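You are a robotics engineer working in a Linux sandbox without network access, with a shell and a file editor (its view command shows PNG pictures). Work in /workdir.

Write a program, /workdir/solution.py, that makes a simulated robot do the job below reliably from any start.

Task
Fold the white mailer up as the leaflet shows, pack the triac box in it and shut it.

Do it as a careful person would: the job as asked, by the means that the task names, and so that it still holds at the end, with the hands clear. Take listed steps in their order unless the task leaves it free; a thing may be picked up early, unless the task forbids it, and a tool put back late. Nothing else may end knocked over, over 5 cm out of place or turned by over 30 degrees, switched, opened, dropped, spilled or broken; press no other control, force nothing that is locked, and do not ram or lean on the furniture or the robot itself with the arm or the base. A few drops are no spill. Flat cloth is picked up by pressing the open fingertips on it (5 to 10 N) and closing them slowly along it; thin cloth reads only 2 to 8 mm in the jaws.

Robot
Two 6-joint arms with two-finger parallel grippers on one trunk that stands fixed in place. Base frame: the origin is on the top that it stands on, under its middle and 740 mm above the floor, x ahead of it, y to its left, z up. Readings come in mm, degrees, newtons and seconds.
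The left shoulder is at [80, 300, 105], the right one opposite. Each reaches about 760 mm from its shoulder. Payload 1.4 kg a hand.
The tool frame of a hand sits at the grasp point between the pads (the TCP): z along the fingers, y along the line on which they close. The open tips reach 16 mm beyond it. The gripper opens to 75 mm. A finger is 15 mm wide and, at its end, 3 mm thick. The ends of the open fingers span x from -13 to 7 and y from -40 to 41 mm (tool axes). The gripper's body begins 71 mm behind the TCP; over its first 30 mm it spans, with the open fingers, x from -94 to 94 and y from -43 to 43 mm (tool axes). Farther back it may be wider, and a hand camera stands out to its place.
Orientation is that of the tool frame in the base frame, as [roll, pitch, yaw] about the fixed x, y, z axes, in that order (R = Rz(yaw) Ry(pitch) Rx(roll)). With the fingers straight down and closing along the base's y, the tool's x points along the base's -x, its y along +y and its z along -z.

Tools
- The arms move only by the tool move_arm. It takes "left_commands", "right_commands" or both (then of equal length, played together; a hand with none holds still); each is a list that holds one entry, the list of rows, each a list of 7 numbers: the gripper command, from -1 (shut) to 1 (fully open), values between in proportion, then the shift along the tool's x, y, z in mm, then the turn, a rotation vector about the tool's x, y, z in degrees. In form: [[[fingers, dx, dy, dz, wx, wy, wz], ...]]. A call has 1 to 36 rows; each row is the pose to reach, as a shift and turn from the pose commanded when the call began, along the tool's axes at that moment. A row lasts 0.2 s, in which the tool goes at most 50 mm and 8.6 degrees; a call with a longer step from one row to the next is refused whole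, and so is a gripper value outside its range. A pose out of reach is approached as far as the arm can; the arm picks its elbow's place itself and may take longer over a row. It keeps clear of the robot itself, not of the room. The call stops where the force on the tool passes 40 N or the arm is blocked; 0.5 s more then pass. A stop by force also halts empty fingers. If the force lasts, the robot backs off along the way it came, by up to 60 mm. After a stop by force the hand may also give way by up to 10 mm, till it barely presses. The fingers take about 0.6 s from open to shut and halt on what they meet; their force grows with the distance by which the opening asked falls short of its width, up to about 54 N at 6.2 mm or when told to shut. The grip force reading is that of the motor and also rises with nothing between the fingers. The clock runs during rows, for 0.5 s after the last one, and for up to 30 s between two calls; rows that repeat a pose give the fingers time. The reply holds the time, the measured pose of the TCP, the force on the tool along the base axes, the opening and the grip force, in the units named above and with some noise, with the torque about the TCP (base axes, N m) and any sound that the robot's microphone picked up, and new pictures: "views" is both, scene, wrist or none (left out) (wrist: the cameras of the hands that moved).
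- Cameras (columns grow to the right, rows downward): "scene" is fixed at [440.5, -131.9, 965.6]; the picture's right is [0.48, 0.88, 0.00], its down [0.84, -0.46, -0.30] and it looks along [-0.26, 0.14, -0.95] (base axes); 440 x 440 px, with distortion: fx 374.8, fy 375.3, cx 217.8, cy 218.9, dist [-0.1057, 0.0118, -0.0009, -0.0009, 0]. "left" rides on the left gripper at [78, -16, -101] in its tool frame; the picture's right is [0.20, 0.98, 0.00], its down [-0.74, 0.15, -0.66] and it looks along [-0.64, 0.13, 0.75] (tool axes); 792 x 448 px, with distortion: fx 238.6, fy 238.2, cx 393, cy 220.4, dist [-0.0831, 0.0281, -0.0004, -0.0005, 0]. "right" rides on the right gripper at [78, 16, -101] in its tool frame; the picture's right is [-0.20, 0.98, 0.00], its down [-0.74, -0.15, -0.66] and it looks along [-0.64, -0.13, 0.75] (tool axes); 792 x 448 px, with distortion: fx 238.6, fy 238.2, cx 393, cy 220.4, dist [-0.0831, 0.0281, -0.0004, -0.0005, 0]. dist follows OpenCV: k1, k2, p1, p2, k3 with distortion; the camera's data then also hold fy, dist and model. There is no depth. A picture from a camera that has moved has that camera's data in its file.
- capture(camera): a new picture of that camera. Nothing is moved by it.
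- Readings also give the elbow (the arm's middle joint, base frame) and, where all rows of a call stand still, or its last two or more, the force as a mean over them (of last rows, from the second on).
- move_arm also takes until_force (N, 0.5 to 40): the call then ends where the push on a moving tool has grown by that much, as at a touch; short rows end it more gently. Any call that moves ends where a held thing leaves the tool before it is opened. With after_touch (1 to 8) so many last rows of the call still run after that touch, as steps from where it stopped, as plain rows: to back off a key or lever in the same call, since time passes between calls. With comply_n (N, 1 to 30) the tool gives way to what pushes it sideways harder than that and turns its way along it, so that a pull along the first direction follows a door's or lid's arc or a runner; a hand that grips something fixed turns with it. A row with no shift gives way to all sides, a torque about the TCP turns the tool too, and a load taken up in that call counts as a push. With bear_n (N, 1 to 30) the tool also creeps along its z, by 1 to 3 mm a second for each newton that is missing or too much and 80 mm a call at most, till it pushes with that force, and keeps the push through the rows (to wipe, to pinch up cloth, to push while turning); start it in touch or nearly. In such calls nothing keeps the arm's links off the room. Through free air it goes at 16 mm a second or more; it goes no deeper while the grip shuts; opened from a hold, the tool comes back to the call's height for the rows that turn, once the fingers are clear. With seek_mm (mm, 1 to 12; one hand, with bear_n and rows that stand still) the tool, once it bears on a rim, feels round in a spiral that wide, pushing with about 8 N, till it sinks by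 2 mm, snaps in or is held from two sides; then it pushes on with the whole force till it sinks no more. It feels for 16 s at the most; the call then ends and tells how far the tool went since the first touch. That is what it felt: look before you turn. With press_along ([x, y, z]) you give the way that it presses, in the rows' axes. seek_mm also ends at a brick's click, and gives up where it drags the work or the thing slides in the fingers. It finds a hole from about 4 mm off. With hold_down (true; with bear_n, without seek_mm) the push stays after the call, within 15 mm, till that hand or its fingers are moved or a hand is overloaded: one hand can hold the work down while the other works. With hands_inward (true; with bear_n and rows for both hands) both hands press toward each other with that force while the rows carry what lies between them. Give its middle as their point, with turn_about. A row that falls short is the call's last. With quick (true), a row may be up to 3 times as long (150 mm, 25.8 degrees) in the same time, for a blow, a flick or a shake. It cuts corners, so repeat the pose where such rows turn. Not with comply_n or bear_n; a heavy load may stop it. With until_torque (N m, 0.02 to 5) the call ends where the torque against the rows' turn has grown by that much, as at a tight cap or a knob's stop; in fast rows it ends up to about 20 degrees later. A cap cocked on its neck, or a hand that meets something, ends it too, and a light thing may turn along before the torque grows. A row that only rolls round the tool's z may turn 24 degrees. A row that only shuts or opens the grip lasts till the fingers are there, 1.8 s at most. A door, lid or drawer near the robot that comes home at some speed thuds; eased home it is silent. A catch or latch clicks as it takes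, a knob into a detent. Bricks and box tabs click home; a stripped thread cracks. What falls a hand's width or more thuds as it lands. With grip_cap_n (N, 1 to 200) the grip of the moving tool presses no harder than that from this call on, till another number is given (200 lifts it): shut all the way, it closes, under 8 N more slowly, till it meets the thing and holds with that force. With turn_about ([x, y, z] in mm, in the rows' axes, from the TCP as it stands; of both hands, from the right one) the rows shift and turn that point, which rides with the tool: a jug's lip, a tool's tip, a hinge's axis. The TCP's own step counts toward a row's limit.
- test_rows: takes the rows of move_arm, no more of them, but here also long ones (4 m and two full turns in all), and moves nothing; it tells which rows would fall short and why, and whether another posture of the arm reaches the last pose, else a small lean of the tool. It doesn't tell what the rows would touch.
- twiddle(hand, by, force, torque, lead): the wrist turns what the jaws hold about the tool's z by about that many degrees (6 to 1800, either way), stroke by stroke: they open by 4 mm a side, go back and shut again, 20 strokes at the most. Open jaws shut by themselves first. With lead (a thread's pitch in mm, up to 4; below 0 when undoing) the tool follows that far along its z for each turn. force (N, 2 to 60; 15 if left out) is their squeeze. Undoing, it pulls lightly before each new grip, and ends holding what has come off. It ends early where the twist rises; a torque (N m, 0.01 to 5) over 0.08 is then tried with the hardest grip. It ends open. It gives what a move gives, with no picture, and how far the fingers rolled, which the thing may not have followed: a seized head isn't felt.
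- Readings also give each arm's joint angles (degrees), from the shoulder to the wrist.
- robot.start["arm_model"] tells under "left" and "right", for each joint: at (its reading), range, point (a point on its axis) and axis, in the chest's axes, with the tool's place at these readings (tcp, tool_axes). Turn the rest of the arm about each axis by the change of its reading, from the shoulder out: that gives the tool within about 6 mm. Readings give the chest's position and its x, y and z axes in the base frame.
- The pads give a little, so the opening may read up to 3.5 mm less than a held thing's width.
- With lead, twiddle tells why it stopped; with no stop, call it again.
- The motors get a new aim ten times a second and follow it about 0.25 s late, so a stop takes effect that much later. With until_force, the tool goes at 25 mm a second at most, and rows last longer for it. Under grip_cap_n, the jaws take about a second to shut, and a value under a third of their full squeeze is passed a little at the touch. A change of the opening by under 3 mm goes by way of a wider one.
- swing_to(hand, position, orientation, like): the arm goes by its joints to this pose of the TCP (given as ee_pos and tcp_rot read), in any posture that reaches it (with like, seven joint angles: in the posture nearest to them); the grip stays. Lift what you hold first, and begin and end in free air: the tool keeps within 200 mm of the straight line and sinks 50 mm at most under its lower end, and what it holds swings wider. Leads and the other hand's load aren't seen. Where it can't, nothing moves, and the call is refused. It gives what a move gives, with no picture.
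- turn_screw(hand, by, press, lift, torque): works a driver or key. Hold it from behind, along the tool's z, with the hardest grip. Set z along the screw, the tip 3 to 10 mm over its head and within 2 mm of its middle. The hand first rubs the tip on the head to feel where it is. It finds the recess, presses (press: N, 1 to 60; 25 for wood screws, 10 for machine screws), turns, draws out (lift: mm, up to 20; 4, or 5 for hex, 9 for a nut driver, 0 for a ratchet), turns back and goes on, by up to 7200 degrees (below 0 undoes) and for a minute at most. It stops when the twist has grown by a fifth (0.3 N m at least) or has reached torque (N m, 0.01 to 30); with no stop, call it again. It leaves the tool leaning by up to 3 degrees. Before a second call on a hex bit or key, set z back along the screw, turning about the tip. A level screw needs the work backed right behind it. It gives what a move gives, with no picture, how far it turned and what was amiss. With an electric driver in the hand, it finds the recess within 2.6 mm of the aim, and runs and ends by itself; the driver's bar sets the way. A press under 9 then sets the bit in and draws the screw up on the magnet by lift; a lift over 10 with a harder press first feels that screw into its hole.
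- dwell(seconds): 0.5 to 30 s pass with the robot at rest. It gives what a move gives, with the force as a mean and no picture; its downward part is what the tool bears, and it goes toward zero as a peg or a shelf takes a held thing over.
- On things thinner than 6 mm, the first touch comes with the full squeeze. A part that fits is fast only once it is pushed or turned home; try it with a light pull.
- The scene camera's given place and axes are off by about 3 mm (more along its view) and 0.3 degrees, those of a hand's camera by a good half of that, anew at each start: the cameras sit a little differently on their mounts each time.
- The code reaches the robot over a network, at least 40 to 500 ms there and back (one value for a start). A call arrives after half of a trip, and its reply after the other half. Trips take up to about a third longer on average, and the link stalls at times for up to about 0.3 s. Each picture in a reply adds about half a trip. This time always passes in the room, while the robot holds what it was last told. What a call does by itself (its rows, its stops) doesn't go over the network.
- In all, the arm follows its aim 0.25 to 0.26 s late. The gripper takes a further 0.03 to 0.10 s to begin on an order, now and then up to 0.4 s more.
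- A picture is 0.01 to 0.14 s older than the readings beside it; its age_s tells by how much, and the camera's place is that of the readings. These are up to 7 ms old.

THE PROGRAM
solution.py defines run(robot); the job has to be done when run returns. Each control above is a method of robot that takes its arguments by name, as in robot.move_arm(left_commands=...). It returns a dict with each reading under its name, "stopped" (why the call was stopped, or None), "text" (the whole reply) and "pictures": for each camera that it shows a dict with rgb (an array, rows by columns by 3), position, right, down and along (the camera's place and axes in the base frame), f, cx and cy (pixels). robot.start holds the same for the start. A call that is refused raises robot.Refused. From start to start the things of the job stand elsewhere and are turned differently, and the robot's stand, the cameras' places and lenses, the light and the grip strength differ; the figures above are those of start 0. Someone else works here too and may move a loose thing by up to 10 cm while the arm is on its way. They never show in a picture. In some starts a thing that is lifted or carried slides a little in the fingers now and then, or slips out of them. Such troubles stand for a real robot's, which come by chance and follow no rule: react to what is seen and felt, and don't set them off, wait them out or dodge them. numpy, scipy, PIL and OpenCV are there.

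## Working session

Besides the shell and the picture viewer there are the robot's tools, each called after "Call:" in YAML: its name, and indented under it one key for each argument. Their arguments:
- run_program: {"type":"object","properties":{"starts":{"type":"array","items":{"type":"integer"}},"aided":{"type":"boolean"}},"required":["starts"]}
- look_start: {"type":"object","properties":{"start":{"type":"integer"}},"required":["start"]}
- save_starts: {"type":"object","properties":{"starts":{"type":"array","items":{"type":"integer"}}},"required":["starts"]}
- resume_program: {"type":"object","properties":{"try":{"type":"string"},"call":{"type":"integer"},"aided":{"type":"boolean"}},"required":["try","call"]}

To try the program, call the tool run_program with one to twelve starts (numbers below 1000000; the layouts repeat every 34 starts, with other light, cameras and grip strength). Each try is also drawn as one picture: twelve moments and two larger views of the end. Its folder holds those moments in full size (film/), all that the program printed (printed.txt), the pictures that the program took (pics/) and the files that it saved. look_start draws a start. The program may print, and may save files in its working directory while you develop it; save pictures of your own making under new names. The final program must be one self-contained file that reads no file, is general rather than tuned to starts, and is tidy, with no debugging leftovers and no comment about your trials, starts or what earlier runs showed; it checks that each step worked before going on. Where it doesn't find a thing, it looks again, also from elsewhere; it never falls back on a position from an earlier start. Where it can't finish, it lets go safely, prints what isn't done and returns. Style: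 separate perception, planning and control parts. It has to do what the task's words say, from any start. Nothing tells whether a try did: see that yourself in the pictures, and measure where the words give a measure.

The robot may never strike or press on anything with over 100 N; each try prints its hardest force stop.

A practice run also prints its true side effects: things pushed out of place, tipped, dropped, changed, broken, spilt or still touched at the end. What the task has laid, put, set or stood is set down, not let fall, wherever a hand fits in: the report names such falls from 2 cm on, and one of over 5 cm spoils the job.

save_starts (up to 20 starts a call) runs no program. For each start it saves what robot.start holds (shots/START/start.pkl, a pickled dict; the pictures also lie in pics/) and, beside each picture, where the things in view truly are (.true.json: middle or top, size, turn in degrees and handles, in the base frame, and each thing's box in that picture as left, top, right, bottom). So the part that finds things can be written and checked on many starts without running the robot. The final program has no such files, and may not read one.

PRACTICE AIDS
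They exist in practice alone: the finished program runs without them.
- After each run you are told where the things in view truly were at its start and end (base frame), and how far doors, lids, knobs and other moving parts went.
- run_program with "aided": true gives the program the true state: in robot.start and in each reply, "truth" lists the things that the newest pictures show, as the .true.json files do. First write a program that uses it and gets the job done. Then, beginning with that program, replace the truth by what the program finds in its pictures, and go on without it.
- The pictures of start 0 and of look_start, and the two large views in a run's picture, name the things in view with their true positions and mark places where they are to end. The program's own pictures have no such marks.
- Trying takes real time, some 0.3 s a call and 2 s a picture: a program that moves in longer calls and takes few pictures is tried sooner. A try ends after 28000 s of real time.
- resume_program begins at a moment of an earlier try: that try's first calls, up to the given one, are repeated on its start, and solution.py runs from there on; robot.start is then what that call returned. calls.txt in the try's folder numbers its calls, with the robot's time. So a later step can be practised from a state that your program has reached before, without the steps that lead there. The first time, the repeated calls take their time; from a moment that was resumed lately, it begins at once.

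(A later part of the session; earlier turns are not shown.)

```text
truly, parts that move: white mailer left inner wall turns from 90 (shut) to 0 (open) degrees: 0 at the start, 0 to 113.1 on the way, 97.6 at the end; white mailer left wall top turns from 90 (shut) to 0 (open) degrees: -0 at the start, -0 to 98.5 on the way, 81.4 at the end; white mailer left outer wall turns from 90 (shut) to 0 (open) degrees: -0 at the start, -0.2 to 90.6 on the way, 89.5 at the end; white mailer left front ear turns from 90 (shut) to 0 (open) degrees: -0 at the start, -33.9 to 157.3 on the way, 89.4 at the end; white mailer left back ear turns from 90 (shut) to 0 (open) degrees: 0 at the start, -31.5 to 148.8 on the way, 89.4 at the end; white mailer left lid wing turns from 90 (shut) to 0 (open) degrees: 0 at the start, 0 to 172 on the way, 100.9 at the end; white mailer right inner wall turns from 90 (shut) to 0 (open) degrees: 0 at the start, 0 to 109.1 on the way, 97.9 at the end; white mailer right front ear turns from 90 (shut) to 0 (open) degrees: -0 at the start, -33.9 to 153 on the way, 89.4 at the end
The mailer is folded, packed and shut.

start 181: the program ran to its end; ended at 925 s after 403 calls; force stops 0; side effects: none; picture: runs/067_start181/film.png
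truly, at the start (base frame, mm): white mailer middle [182.0, 118.0, 2.0], turned 106.0 degrees; triac box middle [71.0, 448.0, 14.0], turned 177.0 degrees; white mailer right front ear middle [223.0, 242.0, 2.0], turned to -0.0 degrees (shut 90.0, open 0.0); white mailer front wall middle [254.0, 139.0, 2.0], turned to 0.0 degrees (shut 90.0, open 0.0); white mailer right outer wall middle [151.0, 226.0, 2.0], turned to -0.0 degrees (shut 90.0, open 0.0); white mailer right wall top middle [143.0, 253.0, 2.0], turned to 0.0 degrees (shut 90.0, open 0.0); white mailer right inner wall middle [136.0, 278.0, 2.0], turned to 0.0 degrees (shut 90.0, open 0.0); white mailer left front ear middle [283.0, 36.0, 2.0], turned to -0.0 degrees (shut 90.0, open 0.0); white mailer left inner wall middle [228.0, -42.0, 2.0], turned to 0.0 degrees (shut 90.0, open 0.0); white mailer right back ear middle [81.0, 201.0, 2.0], turned to 0.0 degrees (shut 90.0, open 0.0); white mailer left wall top middle [221.0, -16.0, 2.0], turned to -0.0 degrees (shut 90.0, open 0.0); white mailer left outer wall middle [213.0, 10.0, 2.0], turned to -0.0 degrees (shut 90.0, open 0.0); white mailer back wall middle [109.0, 97.0, 2.0], turned to -0.0 degrees (shut 90.0, open 0.0); white mailer left back ear middle [140.0, -5.0, 2.0], turned to 0.0 degrees (shut 90.0, open 0.0); white mailer lid middle [38.0, 77.0, 2.0], turned to -0.0 degrees (shut 90.0, open 0.0)
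truly, at the end (base frame, mm): white mailer middle [251.0, 40.0, 2.0], turned -85.0 degrees; triac box middle [241.0, 41.0, 17.0], turned 94.0 degrees; white mailer inside top [255.0, 40.0, 3.0], turned -85.0 degrees; white mailer left wall top middle [244.0, 125.0, 50.0], turned to 81.3 degrees (shut 90.0, open 0.0); white mailer left outer wall middle [244.0, 128.0, 26.0], turned to 89.5 degrees (shut 90.0, open 0.0); white mailer left lid wing middle [245.0, 114.0, 31.0], turned to 100.8 degrees (shut 90.0, open 0.0); white mailer right wall top middle [259.0, -45.0, 50.0], turned to 81.0 degrees (shut 90.0, open 0.0); white mailer right back ear middle [287.0, -42.0, 24.0], turned to 89.4 degrees (shut 90.0, open 0.0); white mailer right outer wall middle [259.0, -48.0, 26.0], turned to 89.5 degrees (shut 90.0, open 0.0); white mailer right inner wall middle [258.0, -41.0, 27.0], turned to 98.0 degrees (shut 90.0, open 0.0); white mailer right lid wing middle [257.0, -33.0, 31.0], turned to 100.8 degrees (shut 90.0, open 0.0); white mailer back wall middle [302.0, 44.0, 26.0], turned to 91.6 degrees (shut 90.0, open 0.0); white mailer lid middle [252.0, 40.0, 47.0], turned to 90.9 degrees (shut 90.0, open 0.0); white mailer tuck flap middle [203.0, 36.0, 25.0], turned to 88.5 degrees (shut 90.0, open 0.0); white mailer front wall middle [199.0, 36.0, 25.0], turned to 87.8 degrees (shut 90.0, open 0.0)
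truly, parts that move: white mailer right front ear turns from 90 (shut) to 0 (open) degrees: -0 at the start, -25.1 to 154.2 on the way, 89.4 at the end; white mailer front wall turns from 90 (shut) to 0 (open) degrees: 0 at the start, 0 to 145.1 on the way, 87.8 at the end; white mailer right outer wall turns from 90 (shut) to 0 (open) degrees: -0 at the start, -0.1 to 90.7 on the way, 89.5 at the end; white mailer right wall top turns from 90 (shut) to 0 (open) degrees: 0 at the start, 0 to 99.3 on the way, 81 at the end; white mailer right inner wall turns from 90 (shut) to 0 (open) degrees: 0 at the start, 0 to 112.5 on the way, 98 at the end; white mailer left front ear turns from 90 (shut) to 0 (open) degrees: -0 at the start, -25.1 to 153 on the way, 89.5 at the end; white mailer left inner wall turns from 90 (shut) to 0 (open) degrees: 0 at the start, 0 to 114.5 on the way, 97.7 at the end; white mailer right back ear turns from 90 (shut) to 0 (open) degrees: 0 at the start, -70.5 to 154.3 on the way, 89.4 at the end
The mailer is folded, packed and shut.
```

```bash
cd /workdir; cat bak/src_067/p1_geometry.py bak/src_067/p2_perception.py bak/src_067/p3_planning.py bak/src_067/p4_control.py bak/src_067/p5_job.py | wc; wc solution.py; diff -r src bak/src_067 && echo same; cat mk; ls runs | tail -15
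```

```text
   2205   12707  107499
  2205  12707 107499 solution.py
same
#!/usr/bin/env python
"""mk final | mk key=value ...   builds solution.py"""
import sys; sys.path.insert(0,'/workdir/dev'); import build
if sys.argv[1:]==['final']: open('/workdir/solution.py','w').write(build.source())
else:
    open('/workdir/solution.py','w').write(build.source()+'''

def run(robot):
    import sys; sys.path.insert(0,'/workdir/dev'); import harness
    class S:
        def __getattr__(s,k): return globals()[k]
        def __setattr__(s,k,v): globals()[k]=v
    harness.run(S(),robot,%s)
'''%','.join(sys.argv[1:]))
compile(open('/workdir/solution.py').read(),'s','exec')
066_start145
066_start167
066_start201
067_start170
067_start171
067_start172
067_start173
067_start174
067_start175
067_start176
067_start177
067_start178
067_start179
067_start180
067_start181
```

View /workdir/runs/067_start174/film.png

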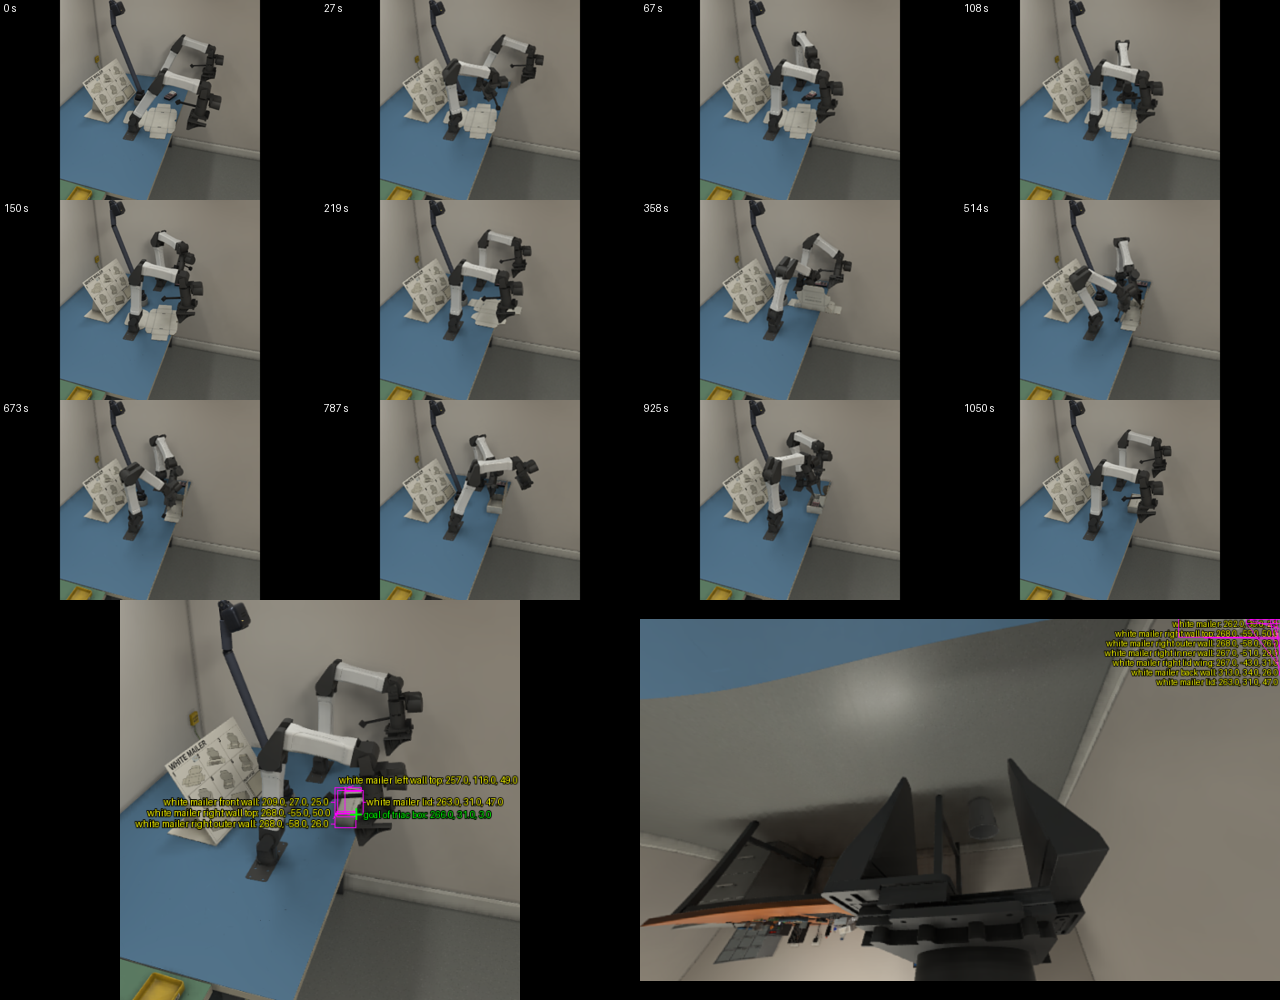

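Call:
run_program:
  starts: [182,183,184,185,186,187,188,189,190,191,192,193]

```text
start 182: the program ran to its end; ended at 967 s after 424 calls; force stops 0; side effects: none; picture: runs/068_start182/film.png
truly, at the start (base frame, mm): white mailer middle [182.0, -173.0, 2.0], turned 98.0 degrees; triac box middle [217.0, 145.0, 14.0], turned 67.0 degrees; white mailer inside top [178.0, -173.0, 3.0], turned 98.0 degrees; white mailer left front ear middle [270.0, -268.0, 2.0], turned to -0.0 degrees (shut 90.0, open 0.0); white mailer front wall middle [256.0, -162.0, 2.0], turned to 0.0 degrees (shut 90.0, open 0.0); white mailer left wall top middle [201.0, -311.0, 2.0], turned to -0.0 degrees (shut 90.0, open 0.0); white mailer left inner wall middle [205.0, -337.0, 2.0], turned to 0.0 degrees (shut 90.0, open 0.0); white mailer left outer wall middle [197.0, -284.0, 2.0], turned to -0.0 degrees (shut 90.0, open 0.0); white mailer left back ear middle [123.0, -289.0, 2.0], turned to 0.0 degrees (shut 90.0, open 0.0); white mailer right front ear middle [240.0, -56.0, 2.0], turned to -0.0 degrees (shut 90.0, open 0.0); white mailer back wall middle [107.0, -183.0, 2.0], turned to -0.0 degrees (shut 90.0, open 0.0); white mailer right outer wall middle [166.0, -61.0, 2.0], turned to -0.0 degrees (shut 90.0, open 0.0); white mailer right wall top middle [162.0, -34.0, 2.0], turned to 0.0 degrees (shut 90.0, open 0.0); white mailer right inner wall middle [158.0, -8.0, 2.0], turned to 0.0 degrees (shut 90.0, open 0.0); white mailer lid middle [34.0, -193.0, 2.0], turned to -0.0 degrees (shut 90.0, open 0.0)
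truly, at the end (base frame, mm): white mailer middle [252.0, 34.0, 2.0], turned -87.0 degrees; triac box middle [243.0, 36.0, 17.0], turned 92.0 degrees; white mailer inside top [256.0, 34.0, 3.0], turned -87.0 degrees; white mailer left wall top middle [247.0, 119.0, 50.0], turned to 84.1 degrees (shut 90.0, open 0.0); white mailer left outer wall middle [247.0, 122.0, 26.0], turned to 89.4 degrees (shut 90.0, open 0.0); white mailer left inner wall middle [247.0, 115.0, 27.0], turned to 95.0 degrees (shut 90.0, open 0.0); white mailer left lid wing middle [247.0, 108.0, 30.0], turned to 100.8 degrees (shut 90.0, open 0.0); white mailer right wall top middle [256.0, -51.0, 50.0], turned to 80.5 degrees (shut 90.0, open 0.0); white mailer right back ear middle [285.0, -50.0, 24.0], turned to 89.4 degrees (shut 90.0, open 0.0); white mailer right outer wall middle [256.0, -54.0, 26.0], turned to 89.5 degrees (shut 90.0, open 0.0); white mailer right inner wall middle [256.0, -47.0, 27.0], turned to 98.5 degrees (shut 90.0, open 0.0); white mailer right lid wing middle [255.0, -40.0, 30.0], turned to 100.8 degrees (shut 90.0, open 0.0); white mailer back wall middle [302.0, 37.0, 26.0], turned to 91.6 degrees (shut 90.0, open 0.0); white mailer lid middle [252.0, 34.0, 47.0], turned to 91.0 degrees (shut 90.0, open 0.0); white mailer tuck flap middle [203.0, 31.0, 24.0], turned to 88.5 degrees (shut 90.0, open 0.0); white mailer front wall middle [200.0, 31.0, 25.0], turned to 88.5 degrees (shut 90.0, open 0.0)
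truly, parts that move: white mailer left front ear turns from 90 (shut) to 0 (open) degrees: -0 at the start, -48.2 to 153.5 on the way, 89.4 at the end; white mailer front wall turns from 90 (shut) to 0 (open) degrees: 0 at the start, 0 to 152.9 on the way, 88.5 at the end; white mailer left wall top turns from 90 (shut) to 0 (open) degrees: -0 at the start, -0 to 98.3 on the way, 84.1 at the end; white mailer left inner wall turns from 90 (shut) to 0 (open) degrees: 0 at the start, 0 to 112.2 on the way, 95 at the end; white mailer left outer wall turns from 90 (shut) to 0 (open) degrees: -0 at the start, -0.1 to 90.6 on the way, 89.4 at the end; white mailer left back ear turns from 90 (shut) to 0 (open) degrees: 0 at the start, -28.7 to 151.1 on the way, 89.4 at the end; white mailer right front ear turns from 90 (shut) to 0 (open) degrees: -0 at the start, -53.3 to 154.5 on the way, 89.4 at the end; white mailer back wall turns from 90 (shut) to 0 (open) degrees: -0 at the start, -0 to 148.4 on the way, 91.6 at the end
The mailer is folded, packed and shut.

start 183: the program ran to its end; ended at 955 s after 425 calls; force stops 0; side effects: none; picture: runs/068_start183/film.png
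truly, at the start (base frame, mm): white mailer middle [211.0, -150.0, 2.0], turned 70.0 degrees; triac box middle [227.0, 112.0, 14.0], turned 137.0 degrees; white mailer inside top [207.0, -148.0, 3.0], turned 70.0 degrees; white mailer left front ear middle [243.0, -276.0, 2.0], turned to -0.0 degrees (shut 90.0, open 0.0); white mailer front wall middle [282.0, -176.0, 2.0], turned to 0.0 degrees (shut 90.0, open 0.0); white mailer left outer wall middle [172.0, -255.0, 2.0], turned to -0.0 degrees (shut 90.0, open 0.0); white mailer right front ear middle [318.0, -75.0, 2.0], turned to -0.0 degrees (shut 90.0, open 0.0); white mailer left inner wall middle [153.0, -306.0, 2.0], turned to 0.0 degrees (shut 90.0, open 0.0); white mailer right outer wall middle [250.0, -44.0, 2.0], turned to -0.0 degrees (shut 90.0, open 0.0); white mailer left back ear middle [104.0, -224.0, 2.0], turned to 0.0 degrees (shut 90.0, open 0.0); white mailer right wall top middle [260.0, -19.0, 2.0], turned to 0.0 degrees (shut 90.0, open 0.0); white mailer back wall middle [140.0, -123.0, 2.0], turned to -0.0 degrees (shut 90.0, open 0.0); white mailer right inner wall middle [269.0, 6.0, 2.0], turned to 0.0 degrees (shut 90.0, open 0.0); white mailer right back ear middle [179.0, -24.0, 2.0], turned to 0.0 degrees (shut 90.0, open 0.0); white mailer left lid wing middle [37.0, -185.0, 2.0], turned to 0.0 degrees (shut 90.0, open 0.0); white mailer lid middle [71.0, -97.0, 2.0], turned to -0.0 degrees (shut 90.0, open 0.0)
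truly, at the end (base frame, mm): white mailer middle [259.0, 36.0, 2.0], turned -87.0 degrees; triac box middle [252.0, 40.0, 17.0], turned 92.0 degrees; white mailer inside top [263.0, 36.0, 3.0], turned -87.0 degrees; white mailer left wall top middle [255.0, 121.0, 50.0], turned to 80.3 degrees (shut 90.0, open 0.0); white mailer left outer wall middle [255.0, 125.0, 26.0], turned to 89.5 degrees (shut 90.0, open 0.0); white mailer left lid wing middle [255.0, 110.0, 30.0], turned to 100.8 degrees (shut 90.0, open 0.0); white mailer right wall top middle [264.0, -49.0, 50.0], turned to 81.4 degrees (shut 90.0, open 0.0); white mailer right back ear middle [292.0, -47.0, 24.0], turned to 89.4 degrees (shut 90.0, open 0.0); white mailer right outer wall middle [264.0, -52.0, 26.0], turned to 89.5 degrees (shut 90.0, open 0.0); white mailer right inner wall middle [263.0, -45.0, 27.0], turned to 97.7 degrees (shut 90.0, open 0.0); white mailer right lid wing middle [263.0, -38.0, 30.0], turned to 100.7 degrees (shut 90.0, open 0.0); white mailer back wall middle [310.0, 39.0, 26.0], turned to 91.6 degrees (shut 90.0, open 0.0); white mailer lid middle [260.0, 36.0, 47.0], turned to 91.0 degrees (shut 90.0, open 0.0); white mailer tuck flap middle [210.0, 33.0, 24.0], turned to 88.5 degrees (shut 90.0, open 0.0); white mailer front wall middle [207.0, 33.0, 25.0], turned to 88.8 degrees (shut 90.0, open 0.0)
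truly, parts that move: white mailer left front ear turns from 90 (shut) to 0 (open) degrees: -0 at the start, -38.3 to 154.1 on the way, 89.4 at the end; white mailer front wall turns from 90 (shut) to 0 (open) degrees: 0 at the start, 0 to 149.1 on the way, 88.8 at the end; white mailer left outer wall turns from 90 (shut) to 0 (open) degrees: -0 at the start, -0.2 to 90.6 on the way, 89.5 at the end; white mailer right front ear turns from 90 (shut) to 0 (open) degrees: -0 at the start, -38.3 to 152 on the way, 89.4 at the end; white mailer left inner wall turns from 90 (shut) to 0 (open) degrees: 0 at the start, 0 to 116 on the way, 98.7 at the end; white mailer right outer wall turns from 90 (shut) to 0 (open) degrees: -0 at the start, -0 to 90.6 on the way, 89.5 at the end; white mailer left back ear turns from 90 (shut) to 0 (open) degrees: 0 at the start, -27.8 to 149.3 on the way, 89.4 at the end; white mailer right wall top turns from 90 (shut) to 0 (open) degrees: 0 at the start, 0 to 98.7 on the way, 81.4 at the end
The mailer is folded, packed and shut.

start 184: the program ran to its end; ended at 1095 s after 476 calls; force stops 0; side effects: none; picture: runs/068_start184/film.png
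truly, at the start (base frame, mm): white mailer middle [168.0, -106.0, 2.0], turned 96.0 degrees; triac box middle [261.0, 170.0, 14.0], turned 82.0 degrees; white mailer inside top [164.0, -107.0, 3.0], turned 96.0 degrees; white mailer left front ear middle [253.0, -205.0, 2.0], turned to -0.0 degrees (shut 90.0, open 0.0); white mailer left inner wall middle [185.0, -272.0, 2.0], turned to 0.0 degrees (shut 90.0, open 0.0); white mailer left wall top middle [183.0, -246.0, 2.0], turned to -0.0 degrees (shut 90.0, open 0.0); white mailer left outer wall middle [180.0, -218.0, 2.0], turned to -0.0 degrees (shut 90.0, open 0.0); white mailer front wall middle [243.0, -99.0, 2.0], turned to 0.0 degrees (shut 90.0, open 0.0); white mailer left back ear middle [106.0, -220.0, 2.0], turned to 0.0 degrees (shut 90.0, open 0.0); white mailer back wall middle [93.0, -114.0, 2.0], turned to -0.0 degrees (shut 90.0, open 0.0); white mailer right outer wall middle [157.0, 6.0, 2.0], turned to -0.0 degrees (shut 90.0, open 0.0); white mailer left lid wing middle [28.0, -215.0, 2.0], turned to 0.0 degrees (shut 90.0, open 0.0); white mailer lid middle [20.0, -122.0, 2.0], turned to -0.0 degrees (shut 90.0, open 0.0); white mailer right back ear middle [84.0, -8.0, 2.0], turned to 0.0 degrees (shut 90.0, open 0.0)
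truly, at the end (base frame, mm): white mailer middle [255.0, 33.0, 2.0], turned -86.0 degrees; triac box middle [247.0, 34.0, 17.0], turned 94.0 degrees; white mailer inside top [259.0, 34.0, 3.0], turned -86.0 degrees; white mailer left wall top middle [249.0, 118.0, 50.0], turned to 78.4 degrees (shut 90.0, open 0.0); white mailer left outer wall middle [248.0, 122.0, 26.0], turned to 89.5 degrees (shut 90.0, open 0.0); white mailer left inner wall middle [249.0, 115.0, 28.0], turned to 100.6 degrees (shut 90.0, open 0.0); white mailer left lid wing middle [249.0, 107.0, 31.0], turned to 100.8 degrees (shut 90.0, open 0.0); white mailer left front ear middle [218.0, 116.0, 26.0], turned to 89.4 degrees (shut 90.0, open 0.0); white mailer right wall top middle [261.0, -52.0, 50.0], turned to 81.1 degrees (shut 90.0, open 0.0); white mailer right back ear middle [289.0, -50.0, 24.0], turned to 89.4 degrees (shut 90.0, open 0.0); white mailer right outer wall middle [261.0, -55.0, 26.0], turned to 89.5 degrees (shut 90.0, open 0.0); white mailer right inner wall middle [260.0, -48.0, 27.0], turned to 97.9 degrees (shut 90.0, open 0.0); white mailer right lid wing middle [260.0, -40.0, 31.0], turned to 100.9 degrees (shut 90.0, open 0.0); white mailer back wall middle [305.0, 37.0, 26.0], turned to 91.6 degrees (shut 90.0, open 0.0); white mailer lid middle [255.0, 33.0, 47.0], turned to 90.9 degrees (shut 90.0, open 0.0); white mailer tuck flap middle [206.0, 30.0, 25.0], turned to 88.4 degrees (shut 90.0, open 0.0)
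truly, parts that move: white mailer left front ear turns from 90 (shut) to 0 (open) degrees: -0 at the start, -48 to 154.1 on the way, 89.4 at the end; white mailer left inner wall turns from 90 (shut) to 0 (open) degrees: 0 at the start, 0 to 110 on the way, 100.6 at the end; white mailer left wall top turns from 90 (shut) to 0 (open) degrees: -0 at the start, -0 to 98.6 on the way, 78.4 at the end; white mailer left outer wall turns from 90 (shut) to 0 (open) degrees: -0 at the start, -0.1 to 90.6 on the way, 89.5 at the end; white mailer front wall turns from 90 (shut) to 0 (open) degrees: 0 at the start, 0 to 151.7 on the way, 86.2 at the end; white mailer left back ear turns from 90 (shut) to 0 (open) degrees: 0 at the start, -29.7 to 148.4 on the way, 89.5 at the end; white mailer back wall turns from 90 (shut) to 0 (open) degrees: -0 at the start, -0 to 148.6 on the way, 91.6 at the end; white mailer right outer wall turns from 90 (shut) to 0 (open) degrees: -0 at the start, -0 to 90.6 on the way, 89.5 at the end
Setback at 'pack the triac box': stopped in row 11 (left hand): the held thing left the tool; the commanded pose is now the measured one
The mailer is folded, packed and shut.

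start 185: the program ran to its end; ended at 1030 s after 449 calls; force stops 0; side effects: none; picture: runs/068_start185/film.png
truly, at the start (base frame, mm): white mailer middle [137.0, -108.0, 2.0], turned 95.0 degrees; triac box middle [47.0, 114.0, 14.0], turned 25.0 degrees; white mailer inside top [133.0, -108.0, 3.0], turned 95.0 degrees; white mailer left front ear middle [220.0, -208.0, 2.0], turned to -0.0 degrees (shut 90.0, open 0.0); white mailer left inner wall middle [152.0, -274.0, 2.0], turned to 0.0 degrees (shut 90.0, open 0.0); white mailer left wall top middle [149.0, -247.0, 2.0], turned to -0.0 degrees (shut 90.0, open 0.0); white mailer left outer wall middle [147.0, -220.0, 2.0], turned to -0.0 degrees (shut 90.0, open 0.0); white mailer front wall middle [212.0, -101.0, 2.0], turned to 0.0 degrees (shut 90.0, open 0.0); white mailer left back ear middle [73.0, -221.0, 2.0], turned to 0.0 degrees (shut 90.0, open 0.0); white mailer right inner wall middle [123.0, 58.0, 2.0], turned to 0.0 degrees (shut 90.0, open 0.0); white mailer back wall middle [62.0, -114.0, 2.0], turned to -0.0 degrees (shut 90.0, open 0.0); white mailer left lid wing middle [-5.0, -214.0, 2.0], turned to 0.0 degrees (shut 90.0, open 0.0)
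truly, at the end (base frame, mm): white mailer middle [265.0, 41.0, 2.0], turned -87.0 degrees; triac box middle [257.0, 42.0, 17.0], turned -89.0 degrees; white mailer inside top [269.0, 41.0, 3.0], turned -87.0 degrees; white mailer left wall top middle [261.0, 126.0, 50.0], turned to 80.3 degrees (shut 90.0, open 0.0); white mailer left outer wall middle [261.0, 129.0, 26.0], turned to 89.5 degrees (shut 90.0, open 0.0); white mailer left inner wall middle [261.0, 122.0, 27.0], turned to 98.7 degrees (shut 90.0, open 0.0); white mailer left lid wing middle [261.0, 115.0, 30.0], turned to 100.7 degrees (shut 90.0, open 0.0); white mailer right wall top middle [269.0, -44.0, 50.0], turned to 79.6 degrees (shut 90.0, open 0.0); white mailer right back ear middle [297.0, -43.0, 24.0], turned to 89.5 degrees (shut 90.0, open 0.0); white mailer right outer wall middle [269.0, -48.0, 26.0], turned to 89.5 degrees (shut 90.0, open 0.0); white mailer right inner wall middle [268.0, -40.0, 28.0], turned to 99.4 degrees (shut 90.0, open 0.0); white mailer back wall middle [315.0, 43.0, 26.0], turned to 91.6 degrees (shut 90.0, open 0.0); white mailer lid middle [265.0, 41.0, 47.0], turned to 91.0 degrees (shut 90.0, open 0.0); white mailer right lid wing middle [268.0, -33.0, 30.0], turned to 100.7 degrees (shut 90.0, open 0.0); white mailer tuck flap middle [216.0, 38.0, 24.0], turned to 88.5 degrees (shut 90.0, open 0.0); white mailer front wall middle [213.0, 39.0, 25.0], turned to 88.8 degrees (shut 90.0, open 0.0)
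truly, parts that move: white mailer left front ear turns from 90 (shut) to 0 (open) degrees: -0 at the start, -48.8 to 155.6 on the way, 89.4 at the end; white mailer left inner wall turns from 90 (shut) to 0 (open) degrees: 0 at the start, 0 to 115.8 on the way, 98.7 at the end; white mailer left wall top turns from 90 (shut) to 0 (open) degrees: -0 at the start, -0 to 98.6 on the way, 80.3 at the end; white mailer left outer wall turns from 90 (shut) to 0 (open) degrees: -0 at the start, -0.2 to 90.6 on the way, 89.5 at the end; white mailer front wall turns from 90 (shut) to 0 (open) degrees: 0 at the start, -0.2 to 152.4 on the way, 88.8 at the end; white mailer left back ear turns from 90 (shut) to 0 (open) degrees: 0 at the start, -24.2 to 150.8 on the way, 89.4 at the end; white mailer right inner wall turns from 90 (shut) to 0 (open) degrees: 0 at the start, 0 to 117.3 on the way, 99.4 at the end; white mailer back wall turns from 90 (shut) to 0 (open) degrees: -0 at the start, -0 to 146.5 on the way, 91.6 at the end
The mailer is folded, packed and shut.

start 186: the program ran to its end; ended at 974 s after 413 calls; force stops 0; side effects: none; picture: runs/068_start186/film.png
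truly, at the start (base frame, mm): white mailer middle [189.0, 11.0, 2.0], turned 95.0 degrees; triac box middle [200.0, 419.0, 14.0], turned 99.0 degrees; white mailer inside top [185.0, 11.0, 3.0], turned 95.0 degrees; white mailer right front ear middle [255.0, 123.0, 2.0], turned to -0.0 degrees (shut 90.0, open 0.0); white mailer left inner wall middle [203.0, -155.0, 2.0], turned to 0.0 degrees (shut 90.0, open 0.0); white mailer left front ear middle [272.0, -90.0, 2.0], turned to -0.0 degrees (shut 90.0, open 0.0); white mailer right inner wall middle [176.0, 177.0, 2.0], turned to 0.0 degrees (shut 90.0, open 0.0); white mailer left wall top middle [201.0, -129.0, 2.0], turned to -0.0 degrees (shut 90.0, open 0.0); white mailer right wall top middle [178.0, 150.0, 2.0], turned to 0.0 degrees (shut 90.0, open 0.0); white mailer right outer wall middle [180.0, 123.0, 2.0], turned to -0.0 degrees (shut 90.0, open 0.0); white mailer left outer wall middle [198.0, -101.0, 2.0], turned to -0.0 degrees (shut 90.0, open 0.0); white mailer front wall middle [264.0, 17.0, 2.0], turned to 0.0 degrees (shut 90.0, open 0.0); white mailer left back ear middle [124.0, -102.0, 2.0], turned to 0.0 degrees (shut 90.0, open 0.0); white mailer right back ear middle [107.0, 112.0, 2.0], turned to 0.0 degrees (shut 90.0, open 0.0); white mailer back wall middle [114.0, 5.0, 2.0], turned to -0.0 degrees (shut 90.0, open 0.0); white mailer left lid wing middle [47.0, -95.0, 2.0], turned to 0.0 degrees (shut 90.0, open 0.0)
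truly, at the end (base frame, mm): white mailer middle [257.0, 31.0, 2.0], turned -88.0 degrees; triac box middle [250.0, 30.0, 17.0], turned 92.0 degrees; white mailer inside top [261.0, 31.0, 3.0], turned -88.0 degrees; white mailer left wall top middle [254.0, 116.0, 50.0], turned to 83.3 degrees (shut 90.0, open 0.0); white mailer left outer wall middle [254.0, 119.0, 26.0], turned to 89.4 degrees (shut 90.0, open 0.0); white mailer left inner wall middle [254.0, 112.0, 27.0], turned to 95.7 degrees (shut 90.0, open 0.0); white mailer left lid wing middle [254.0, 104.0, 30.0], turned to 101.3 degrees (shut 90.0, open 0.0); white mailer right wall top middle [260.0, -54.0, 50.0], turned to 80.3 degrees (shut 90.0, open 0.0); white mailer right back ear middle [288.0, -53.0, 24.0], turned to 89.4 degrees (shut 90.0, open 0.0); white mailer right outer wall middle [260.0, -58.0, 26.0], turned to 89.5 degrees (shut 90.0, open 0.0); white mailer right inner wall middle [260.0, -51.0, 27.0], turned to 98.7 degrees (shut 90.0, open 0.0); white mailer right lid wing middle [259.0, -43.0, 30.0], turned to 101.0 degrees (shut 90.0, open 0.0); white mailer back wall middle [307.0, 32.0, 26.0], turned to 91.6 degrees (shut 90.0, open 0.0); white mailer lid middle [257.0, 31.0, 47.0], turned to 91.0 degrees (shut 90.0, open 0.0); white mailer tuck flap middle [208.0, 29.0, 24.0], turned to 88.5 degrees (shut 90.0, open 0.0); white mailer front wall middle [205.0, 29.0, 25.0], turned to 88.8 degrees (shut 90.0, open 0.0)
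truly, parts that move: white mailer right front ear turns from 90 (shut) to 0 (open) degrees: -0 at the start, -50.6 to 154 on the way, 89.4 at the end; white mailer left inner wall turns from 90 (shut) to 0 (open) degrees: 0 at the start, 0 to 111.2 on the way, 95.7 at the end; white mailer left front ear turns from 90 (shut) to 0 (open) degrees: -0 at the start, -48.6 to 153.6 on the way, 89.5 at the end; white mailer right inner wall turns from 90 (shut) to 0 (open) degrees: 0 at the start, 0 to 118.2 on the way, 98.7 at the end; white mailer left wall top turns from 90 (shut) to 0 (open) degrees: -0 at the start, -0 to 98.6 on the way, 83.3 at the end; white mailer right wall top turns from 90 (shut) to 0 (open) degrees: 0 at the start, 0 to 99 on the way, 80.3 at the end; white mailer right outer wall turns from 90 (shut) to 0 (open) degrees: -0 at the start, -0 to 90.6 on the way, 89.5 at the end; white mailer left outer wall turns from 90 (shut) to 0 (open) degrees: -0 at the start, -0.2 to 90.6 on the way, 89.4 at the end
The mailer is folded, packed and shut.

start 187: the program ran to its end; ended at 1197 s after 447 calls; force stops 0; side effects: none; picture: runs/068_start187/film.png
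truly, at the start (base frame, mm): white mailer middle [148.0, -144.0, 2.0], turned 89.0 degrees; triac box middle [250.0, 208.0, 14.0], turned 39.0 degrees; white mailer inside top [144.0, -144.0, 3.0], turned 89.0 degrees; white mailer left front ear middle [220.0, -252.0, 2.0], turned to -0.0 degrees (shut 90.0, open 0.0); white mailer front wall middle [223.0, -145.0, 2.0], turned to 0.0 degrees (shut 90.0, open 0.0); white mailer left wall top middle [145.0, -284.0, 2.0], turned to -0.0 degrees (shut 90.0, open 0.0); white mailer left inner wall middle [145.0, -310.0, 2.0], turned to 0.0 degrees (shut 90.0, open 0.0); white mailer left outer wall middle [146.0, -256.0, 2.0], turned to -0.0 degrees (shut 90.0, open 0.0); white mailer right front ear middle [224.0, -38.0, 2.0], turned to -0.0 degrees (shut 90.0, open 0.0); white mailer left back ear middle [72.0, -249.0, 2.0], turned to 0.0 degrees (shut 90.0, open 0.0); white mailer back wall middle [72.0, -142.0, 2.0], turned to -0.0 degrees (shut 90.0, open 0.0); white mailer right inner wall middle [152.0, 23.0, 2.0], turned to 0.0 degrees (shut 90.0, open 0.0); white mailer right outer wall middle [150.0, -31.0, 2.0], turned to -0.0 degrees (shut 90.0, open 0.0); white mailer left lid wing middle [-5.0, -235.0, 2.0], turned to 0.0 degrees (shut 90.0, open 0.0); white mailer right back ear middle [76.0, -35.0, 2.0], turned to 0.0 degrees (shut 90.0, open 0.0); white mailer lid middle [-1.0, -141.0, 2.0], turned to -0.0 degrees (shut 90.0, open 0.0)
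truly, at the end (base frame, mm): white mailer middle [270.0, 36.0, 2.0], turned -86.0 degrees; triac box middle [259.0, 38.0, 17.0], turned 93.0 degrees; white mailer inside top [274.0, 36.0, 3.0], turned -86.0 degrees; white mailer left wall top middle [264.0, 121.0, 49.0], turned to 95.0 degrees (shut 90.0, open 0.0); white mailer left outer wall middle [264.0, 125.0, 26.0], turned to 89.4 degrees (shut 90.0, open 0.0); white mailer left lid wing middle [265.0, 110.0, 31.0], turned to 101.4 degrees (shut 90.0, open 0.0); white mailer left front ear middle [233.0, 119.0, 26.0], turned to 89.4 degrees (shut 90.0, open 0.0); white mailer right wall top middle [275.0, -49.0, 50.0], turned to 81.2 degrees (shut 90.0, open 0.0); white mailer right back ear middle [304.0, -47.0, 24.0], turned to 89.4 degrees (shut 90.0, open 0.0); white mailer right outer wall middle [275.0, -52.0, 26.0], turned to 89.5 degrees (shut 90.0, open 0.0); white mailer right inner wall middle [275.0, -45.0, 27.0], turned to 97.8 degrees (shut 90.0, open 0.0); white mailer right lid wing middle [274.0, -37.0, 31.0], turned to 101.3 degrees (shut 90.0, open 0.0); white mailer right front ear middle [244.0, -51.0, 26.0], turned to 89.4 degrees (shut 90.0, open 0.0); white mailer back wall middle [320.0, 39.0, 26.0], turned to 91.6 degrees (shut 90.0, open 0.0); white mailer lid middle [270.0, 36.0, 47.0], turned to 90.9 degrees (shut 90.0, open 0.0); white mailer tuck flap middle [221.0, 33.0, 25.0], turned to 88.4 degrees (shut 90.0, open 0.0)
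truly, parts that move: white mailer left front ear turns from 90 (shut) to 0 (open) degrees: -0 at the start, -34.5 to 154.5 on the way, 89.4 at the end; white mailer front wall turns from 90 (shut) to 0 (open) degrees: 0 at the start, 0 to 148.2 on the way, 85.3 at the end; white mailer left wall top turns from 90 (shut) to 0 (open) degrees: -0 at the start, -0 to 98.3 on the way, 95 at the end; white mailer left inner wall turns from 90 (shut) to 0 (open) degrees: 0 at the start, 0 to 115.1 on the way, 84.2 at the end; white mailer left outer wall turns from 90 (shut) to 0 (open) degrees: -0 at the start, -0.1 to 90.6 on the way, 89.4 at the end; white mailer right front ear turns from 90 (shut) to 0 (open) degrees: -0 at the start, -34.5 to 151.2 on the way, 89.4 at the end; white mailer left back ear turns from 90 (shut) to 0 (open) degrees: 0 at the start, -12.8 to 149 on the way, 89.4 at the end; white mailer back wall turns from 90 (shut) to 0 (open) degrees: -0 at the start, -0 to 142.2 on the way, 91.6 at the end
The mailer is folded, packed and shut.

start 188: the program ran to its end; ended at 1033 s after 423 calls; force stops 0; side effects: none; picture: runs/068_start188/film.png
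truly, at the start (base frame, mm): white mailer middle [206.0, -170.0, 2.0], turned 90.0 degrees; triac box middle [184.0, 138.0, 14.0], turned 169.0 degrees; white mailer inside top [202.0, -170.0, 3.0], turned 90.0 degrees; white mailer left front ear middle [281.0, -276.0, 2.0], turned to -0.0 degrees (shut 90.0, open 0.0); white mailer front wall middle [282.0, -169.0, 2.0], turned to 0.0 degrees (shut 90.0, open 0.0); white mailer left wall top middle [208.0, -310.0, 2.0], turned to 0.0 degrees (shut 90.0, open 0.0); white mailer left outer wall middle [207.0, -283.0, 2.0], turned to -0.0 degrees (shut 90.0, open 0.0); white mailer left inner wall middle [208.0, -336.0, 2.0], turned to 0.0 degrees (shut 90.0, open 0.0); white mailer right front ear middle [280.0, -62.0, 2.0], turned to -0.0 degrees (shut 90.0, open 0.0); white mailer left back ear middle [133.0, -278.0, 2.0], turned to 0.0 degrees (shut 90.0, open 0.0); white mailer back wall middle [131.0, -171.0, 2.0], turned to -0.0 degrees (shut 90.0, open 0.0); white mailer right outer wall middle [205.0, -58.0, 2.0], turned to -0.0 degrees (shut 90.0, open 0.0); white mailer right wall top middle [205.0, -30.0, 2.0], turned to 0.0 degrees (shut 90.0, open 0.0); white mailer left lid wing middle [57.0, -265.0, 2.0], turned to 0.0 degrees (shut 90.0, open 0.0); white mailer right inner wall middle [205.0, -4.0, 2.0], turned to 0.0 degrees (shut 90.0, open 0.0); white mailer right back ear middle [131.0, -64.0, 2.0], turned to 0.0 degrees (shut 90.0, open 0.0)
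truly, at the end (base frame, mm): white mailer middle [256.0, 30.0, 2.0], turned -89.0 degrees; triac box middle [248.0, 30.0, 17.0], turned 90.0 degrees; white mailer inside top [260.0, 30.0, 3.0], turned -89.0 degrees; white mailer left wall top middle [255.0, 115.0, 49.0], turned to 93.7 degrees (shut 90.0, open 0.0); white mailer left outer wall middle [255.0, 119.0, 26.0], turned to 89.4 degrees (shut 90.0, open 0.0); white mailer left lid wing middle [255.0, 104.0, 30.0], turned to 101.0 degrees (shut 90.0, open 0.0); white mailer right wall top middle [258.0, -55.0, 50.0], turned to 80.9 degrees (shut 90.0, open 0.0); white mailer right back ear middle [286.0, -55.0, 24.0], turned to 89.4 degrees (shut 90.0, open 0.0); white mailer right outer wall middle [258.0, -58.0, 26.0], turned to 89.5 degrees (shut 90.0, open 0.0); white mailer right inner wall middle [258.0, -51.0, 27.0], turned to 98.2 degrees (shut 90.0, open 0.0); white mailer back wall middle [307.0, 31.0, 26.0], turned to 91.6 degrees (shut 90.0, open 0.0); white mailer lid middle [257.0, 30.0, 47.0], turned to 91.0 degrees (shut 90.0, open 0.0); white mailer right lid wing middle [257.0, -44.0, 30.0], turned to 101.1 degrees (shut 90.0, open 0.0); white mailer tuck flap middle [207.0, 29.0, 24.0], turned to 88.5 degrees (shut 90.0, open 0.0); white mailer front wall middle [204.0, 29.0, 25.0], turned to 88.8 degrees (shut 90.0, open 0.0)
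truly, parts that move: white mailer left front ear turns from 90 (shut) to 0 (open) degrees: -0 at the start, -27.9 to 153.1 on the way, 89.4 at the end; white mailer front wall turns from 90 (shut) to 0 (open) degrees: 0 at the start, 0 to 146.6 on the way, 88.8 at the end; white mailer left wall top turns from 90 (shut) to 0 (open) degrees: 0 at the start, 0 to 98.8 on the way, 93.7 at the end; white mailer left outer wall turns from 90 (shut) to 0 (open) degrees: -0 at the start, -0.4 to 90.6 on the way, 89.4 at the end; white mailer left inner wall turns from 90 (shut) to 0 (open) degrees: 0 at the start, 0 to 109.9 on the way, 85.4 at the end; white mailer right front ear turns from 90 (shut) to 0 (open) degrees: -0 at the start, -27.9 to 152.9 on the way, 89.4 at the end; white mailer left back ear turns from 90 (shut) to 0 (open) degrees: 0 at the start, -19.3 to 150.5 on the way, 89.4 at the end; white mailer back wall turns from 90 (shut) to 0 (open) degrees: -0 at the start, -0 to 144.6 on the way, 91.6 at the end
The mailer is folded, packed and shut.

start 189: the program ran to its end; ended at 1023 s after 436 calls; force stops 0; side effects: none; picture: runs/068_start189/film.png
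truly, at the start (base frame, mm): white mailer middle [241.0, -129.0, 2.0], turned 87.0 degrees; triac box middle [219.0, 129.0, 14.0], turned 5.0 degrees; white mailer inside top [237.0, -129.0, 3.0], turned 87.0 degrees; white mailer left front ear middle [309.0, -240.0, 2.0], turned to -0.0 degrees (shut 90.0, open 0.0); white mailer left inner wall middle [231.0, -295.0, 2.0], turned to 0.0 degrees (shut 90.0, open 0.0); white mailer left wall top middle [233.0, -269.0, 2.0], turned to -0.0 degrees (shut 90.0, open 0.0); white mailer left outer wall middle [234.0, -241.0, 2.0], turned to -0.0 degrees (shut 90.0, open 0.0); white mailer front wall middle [316.0, -133.0, 2.0], turned to 0.0 degrees (shut 90.0, open 0.0); white mailer left back ear middle [161.0, -232.0, 2.0], turned to 0.0 degrees (shut 90.0, open 0.0); white mailer right front ear middle [321.0, -26.0, 2.0], turned to -0.0 degrees (shut 90.0, open 0.0); white mailer back wall middle [165.0, -125.0, 2.0], turned to -0.0 degrees (shut 90.0, open 0.0); white mailer right inner wall middle [250.0, 37.0, 2.0], turned to 0.0 degrees (shut 90.0, open 0.0); white mailer right outer wall middle [247.0, -17.0, 2.0], turned to -0.0 degrees (shut 90.0, open 0.0); white mailer right wall top middle [248.0, 11.0, 2.0], turned to 0.0 degrees (shut 90.0, open 0.0); white mailer left lid wing middle [85.0, -215.0, 2.0], turned to 0.0 degrees (shut 90.0, open 0.0); white mailer lid middle [91.0, -121.0, 2.0], turned to -0.0 degrees (shut 90.0, open 0.0)
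truly, at the end (base frame, mm): white mailer middle [259.0, 27.0, 2.0], turned -89.0 degrees; triac box middle [250.0, 37.0, 17.0], turned 89.0 degrees; white mailer inside top [263.0, 27.0, 3.0], turned -89.0 degrees; white mailer left wall top middle [258.0, 112.0, 50.0], turned to 79.6 degrees (shut 90.0, open 0.0); white mailer left outer wall middle [258.0, 115.0, 26.0], turned to 89.5 degrees (shut 90.0, open 0.0); white mailer left lid wing middle [258.0, 101.0, 30.0], turned to 101.0 degrees (shut 90.0, open 0.0); white mailer right wall top middle [260.0, -58.0, 50.0], turned to 82.9 degrees (shut 90.0, open 0.0); white mailer right back ear middle [289.0, -58.0, 24.0], turned to 89.4 degrees (shut 90.0, open 0.0); white mailer right outer wall middle [260.0, -62.0, 26.0], turned to 89.4 degrees (shut 90.0, open 0.0); white mailer right inner wall middle [260.0, -54.0, 27.0], turned to 96.2 degrees (shut 90.0, open 0.0); white mailer right lid wing middle [260.0, -47.0, 30.0], turned to 100.9 degrees (shut 90.0, open 0.0); white mailer back wall middle [310.0, 27.0, 26.0], turned to 91.6 degrees (shut 90.0, open 0.0); white mailer lid middle [259.0, 27.0, 47.0], turned to 91.0 degrees (shut 90.0, open 0.0); white mailer tuck flap middle [210.0, 26.0, 24.0], turned to 88.5 degrees (shut 90.0, open 0.0); white mailer front wall middle [207.0, 26.0, 25.0], turned to 88.8 degrees (shut 90.0, open 0.0)
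truly, parts that move: white mailer left front ear turns from 90 (shut) to 0 (open) degrees: -0 at the start, -28.9 to 152.8 on the way, 89.4 at the end; white mailer left inner wall turns from 90 (shut) to 0 (open) degrees: 0 at the start, 0 to 118.2 on the way, 99.4 at the end; white mailer left wall top turns from 90 (shut) to 0 (open) degrees: -0 at the start, -0 to 99 on the way, 79.6 at the end; white mailer left outer wall turns from 90 (shut) to 0 (open) degrees: -0 at the start, -0.1 to 90.6 on the way, 89.5 at the end; white mailer front wall turns from 90 (shut) to 0 (open) degrees: 0 at the start, 0 to 146.9 on the way, 88.8 at the end; white mailer left back ear turns from 90 (shut) to 0 (open) degrees: 0 at the start, -44.9 to 150.5 on the way, 89.4 at the end; white mailer right front ear turns from 90 (shut) to 0 (open) degrees: -0 at the start, -28.9 to 153.8 on the way, 89.4 at the end; white mailer back wall turns from 90 (shut) to 0 (open) degrees: -0 at the start, -0 to 152.5 on the way, 91.6 at the end
The mailer is folded, packed and shut.

start 190: the program ran to its end; ended at 1089 s after 435 calls; force stops 0; side effects: none; picture: runs/068_start190/film.png
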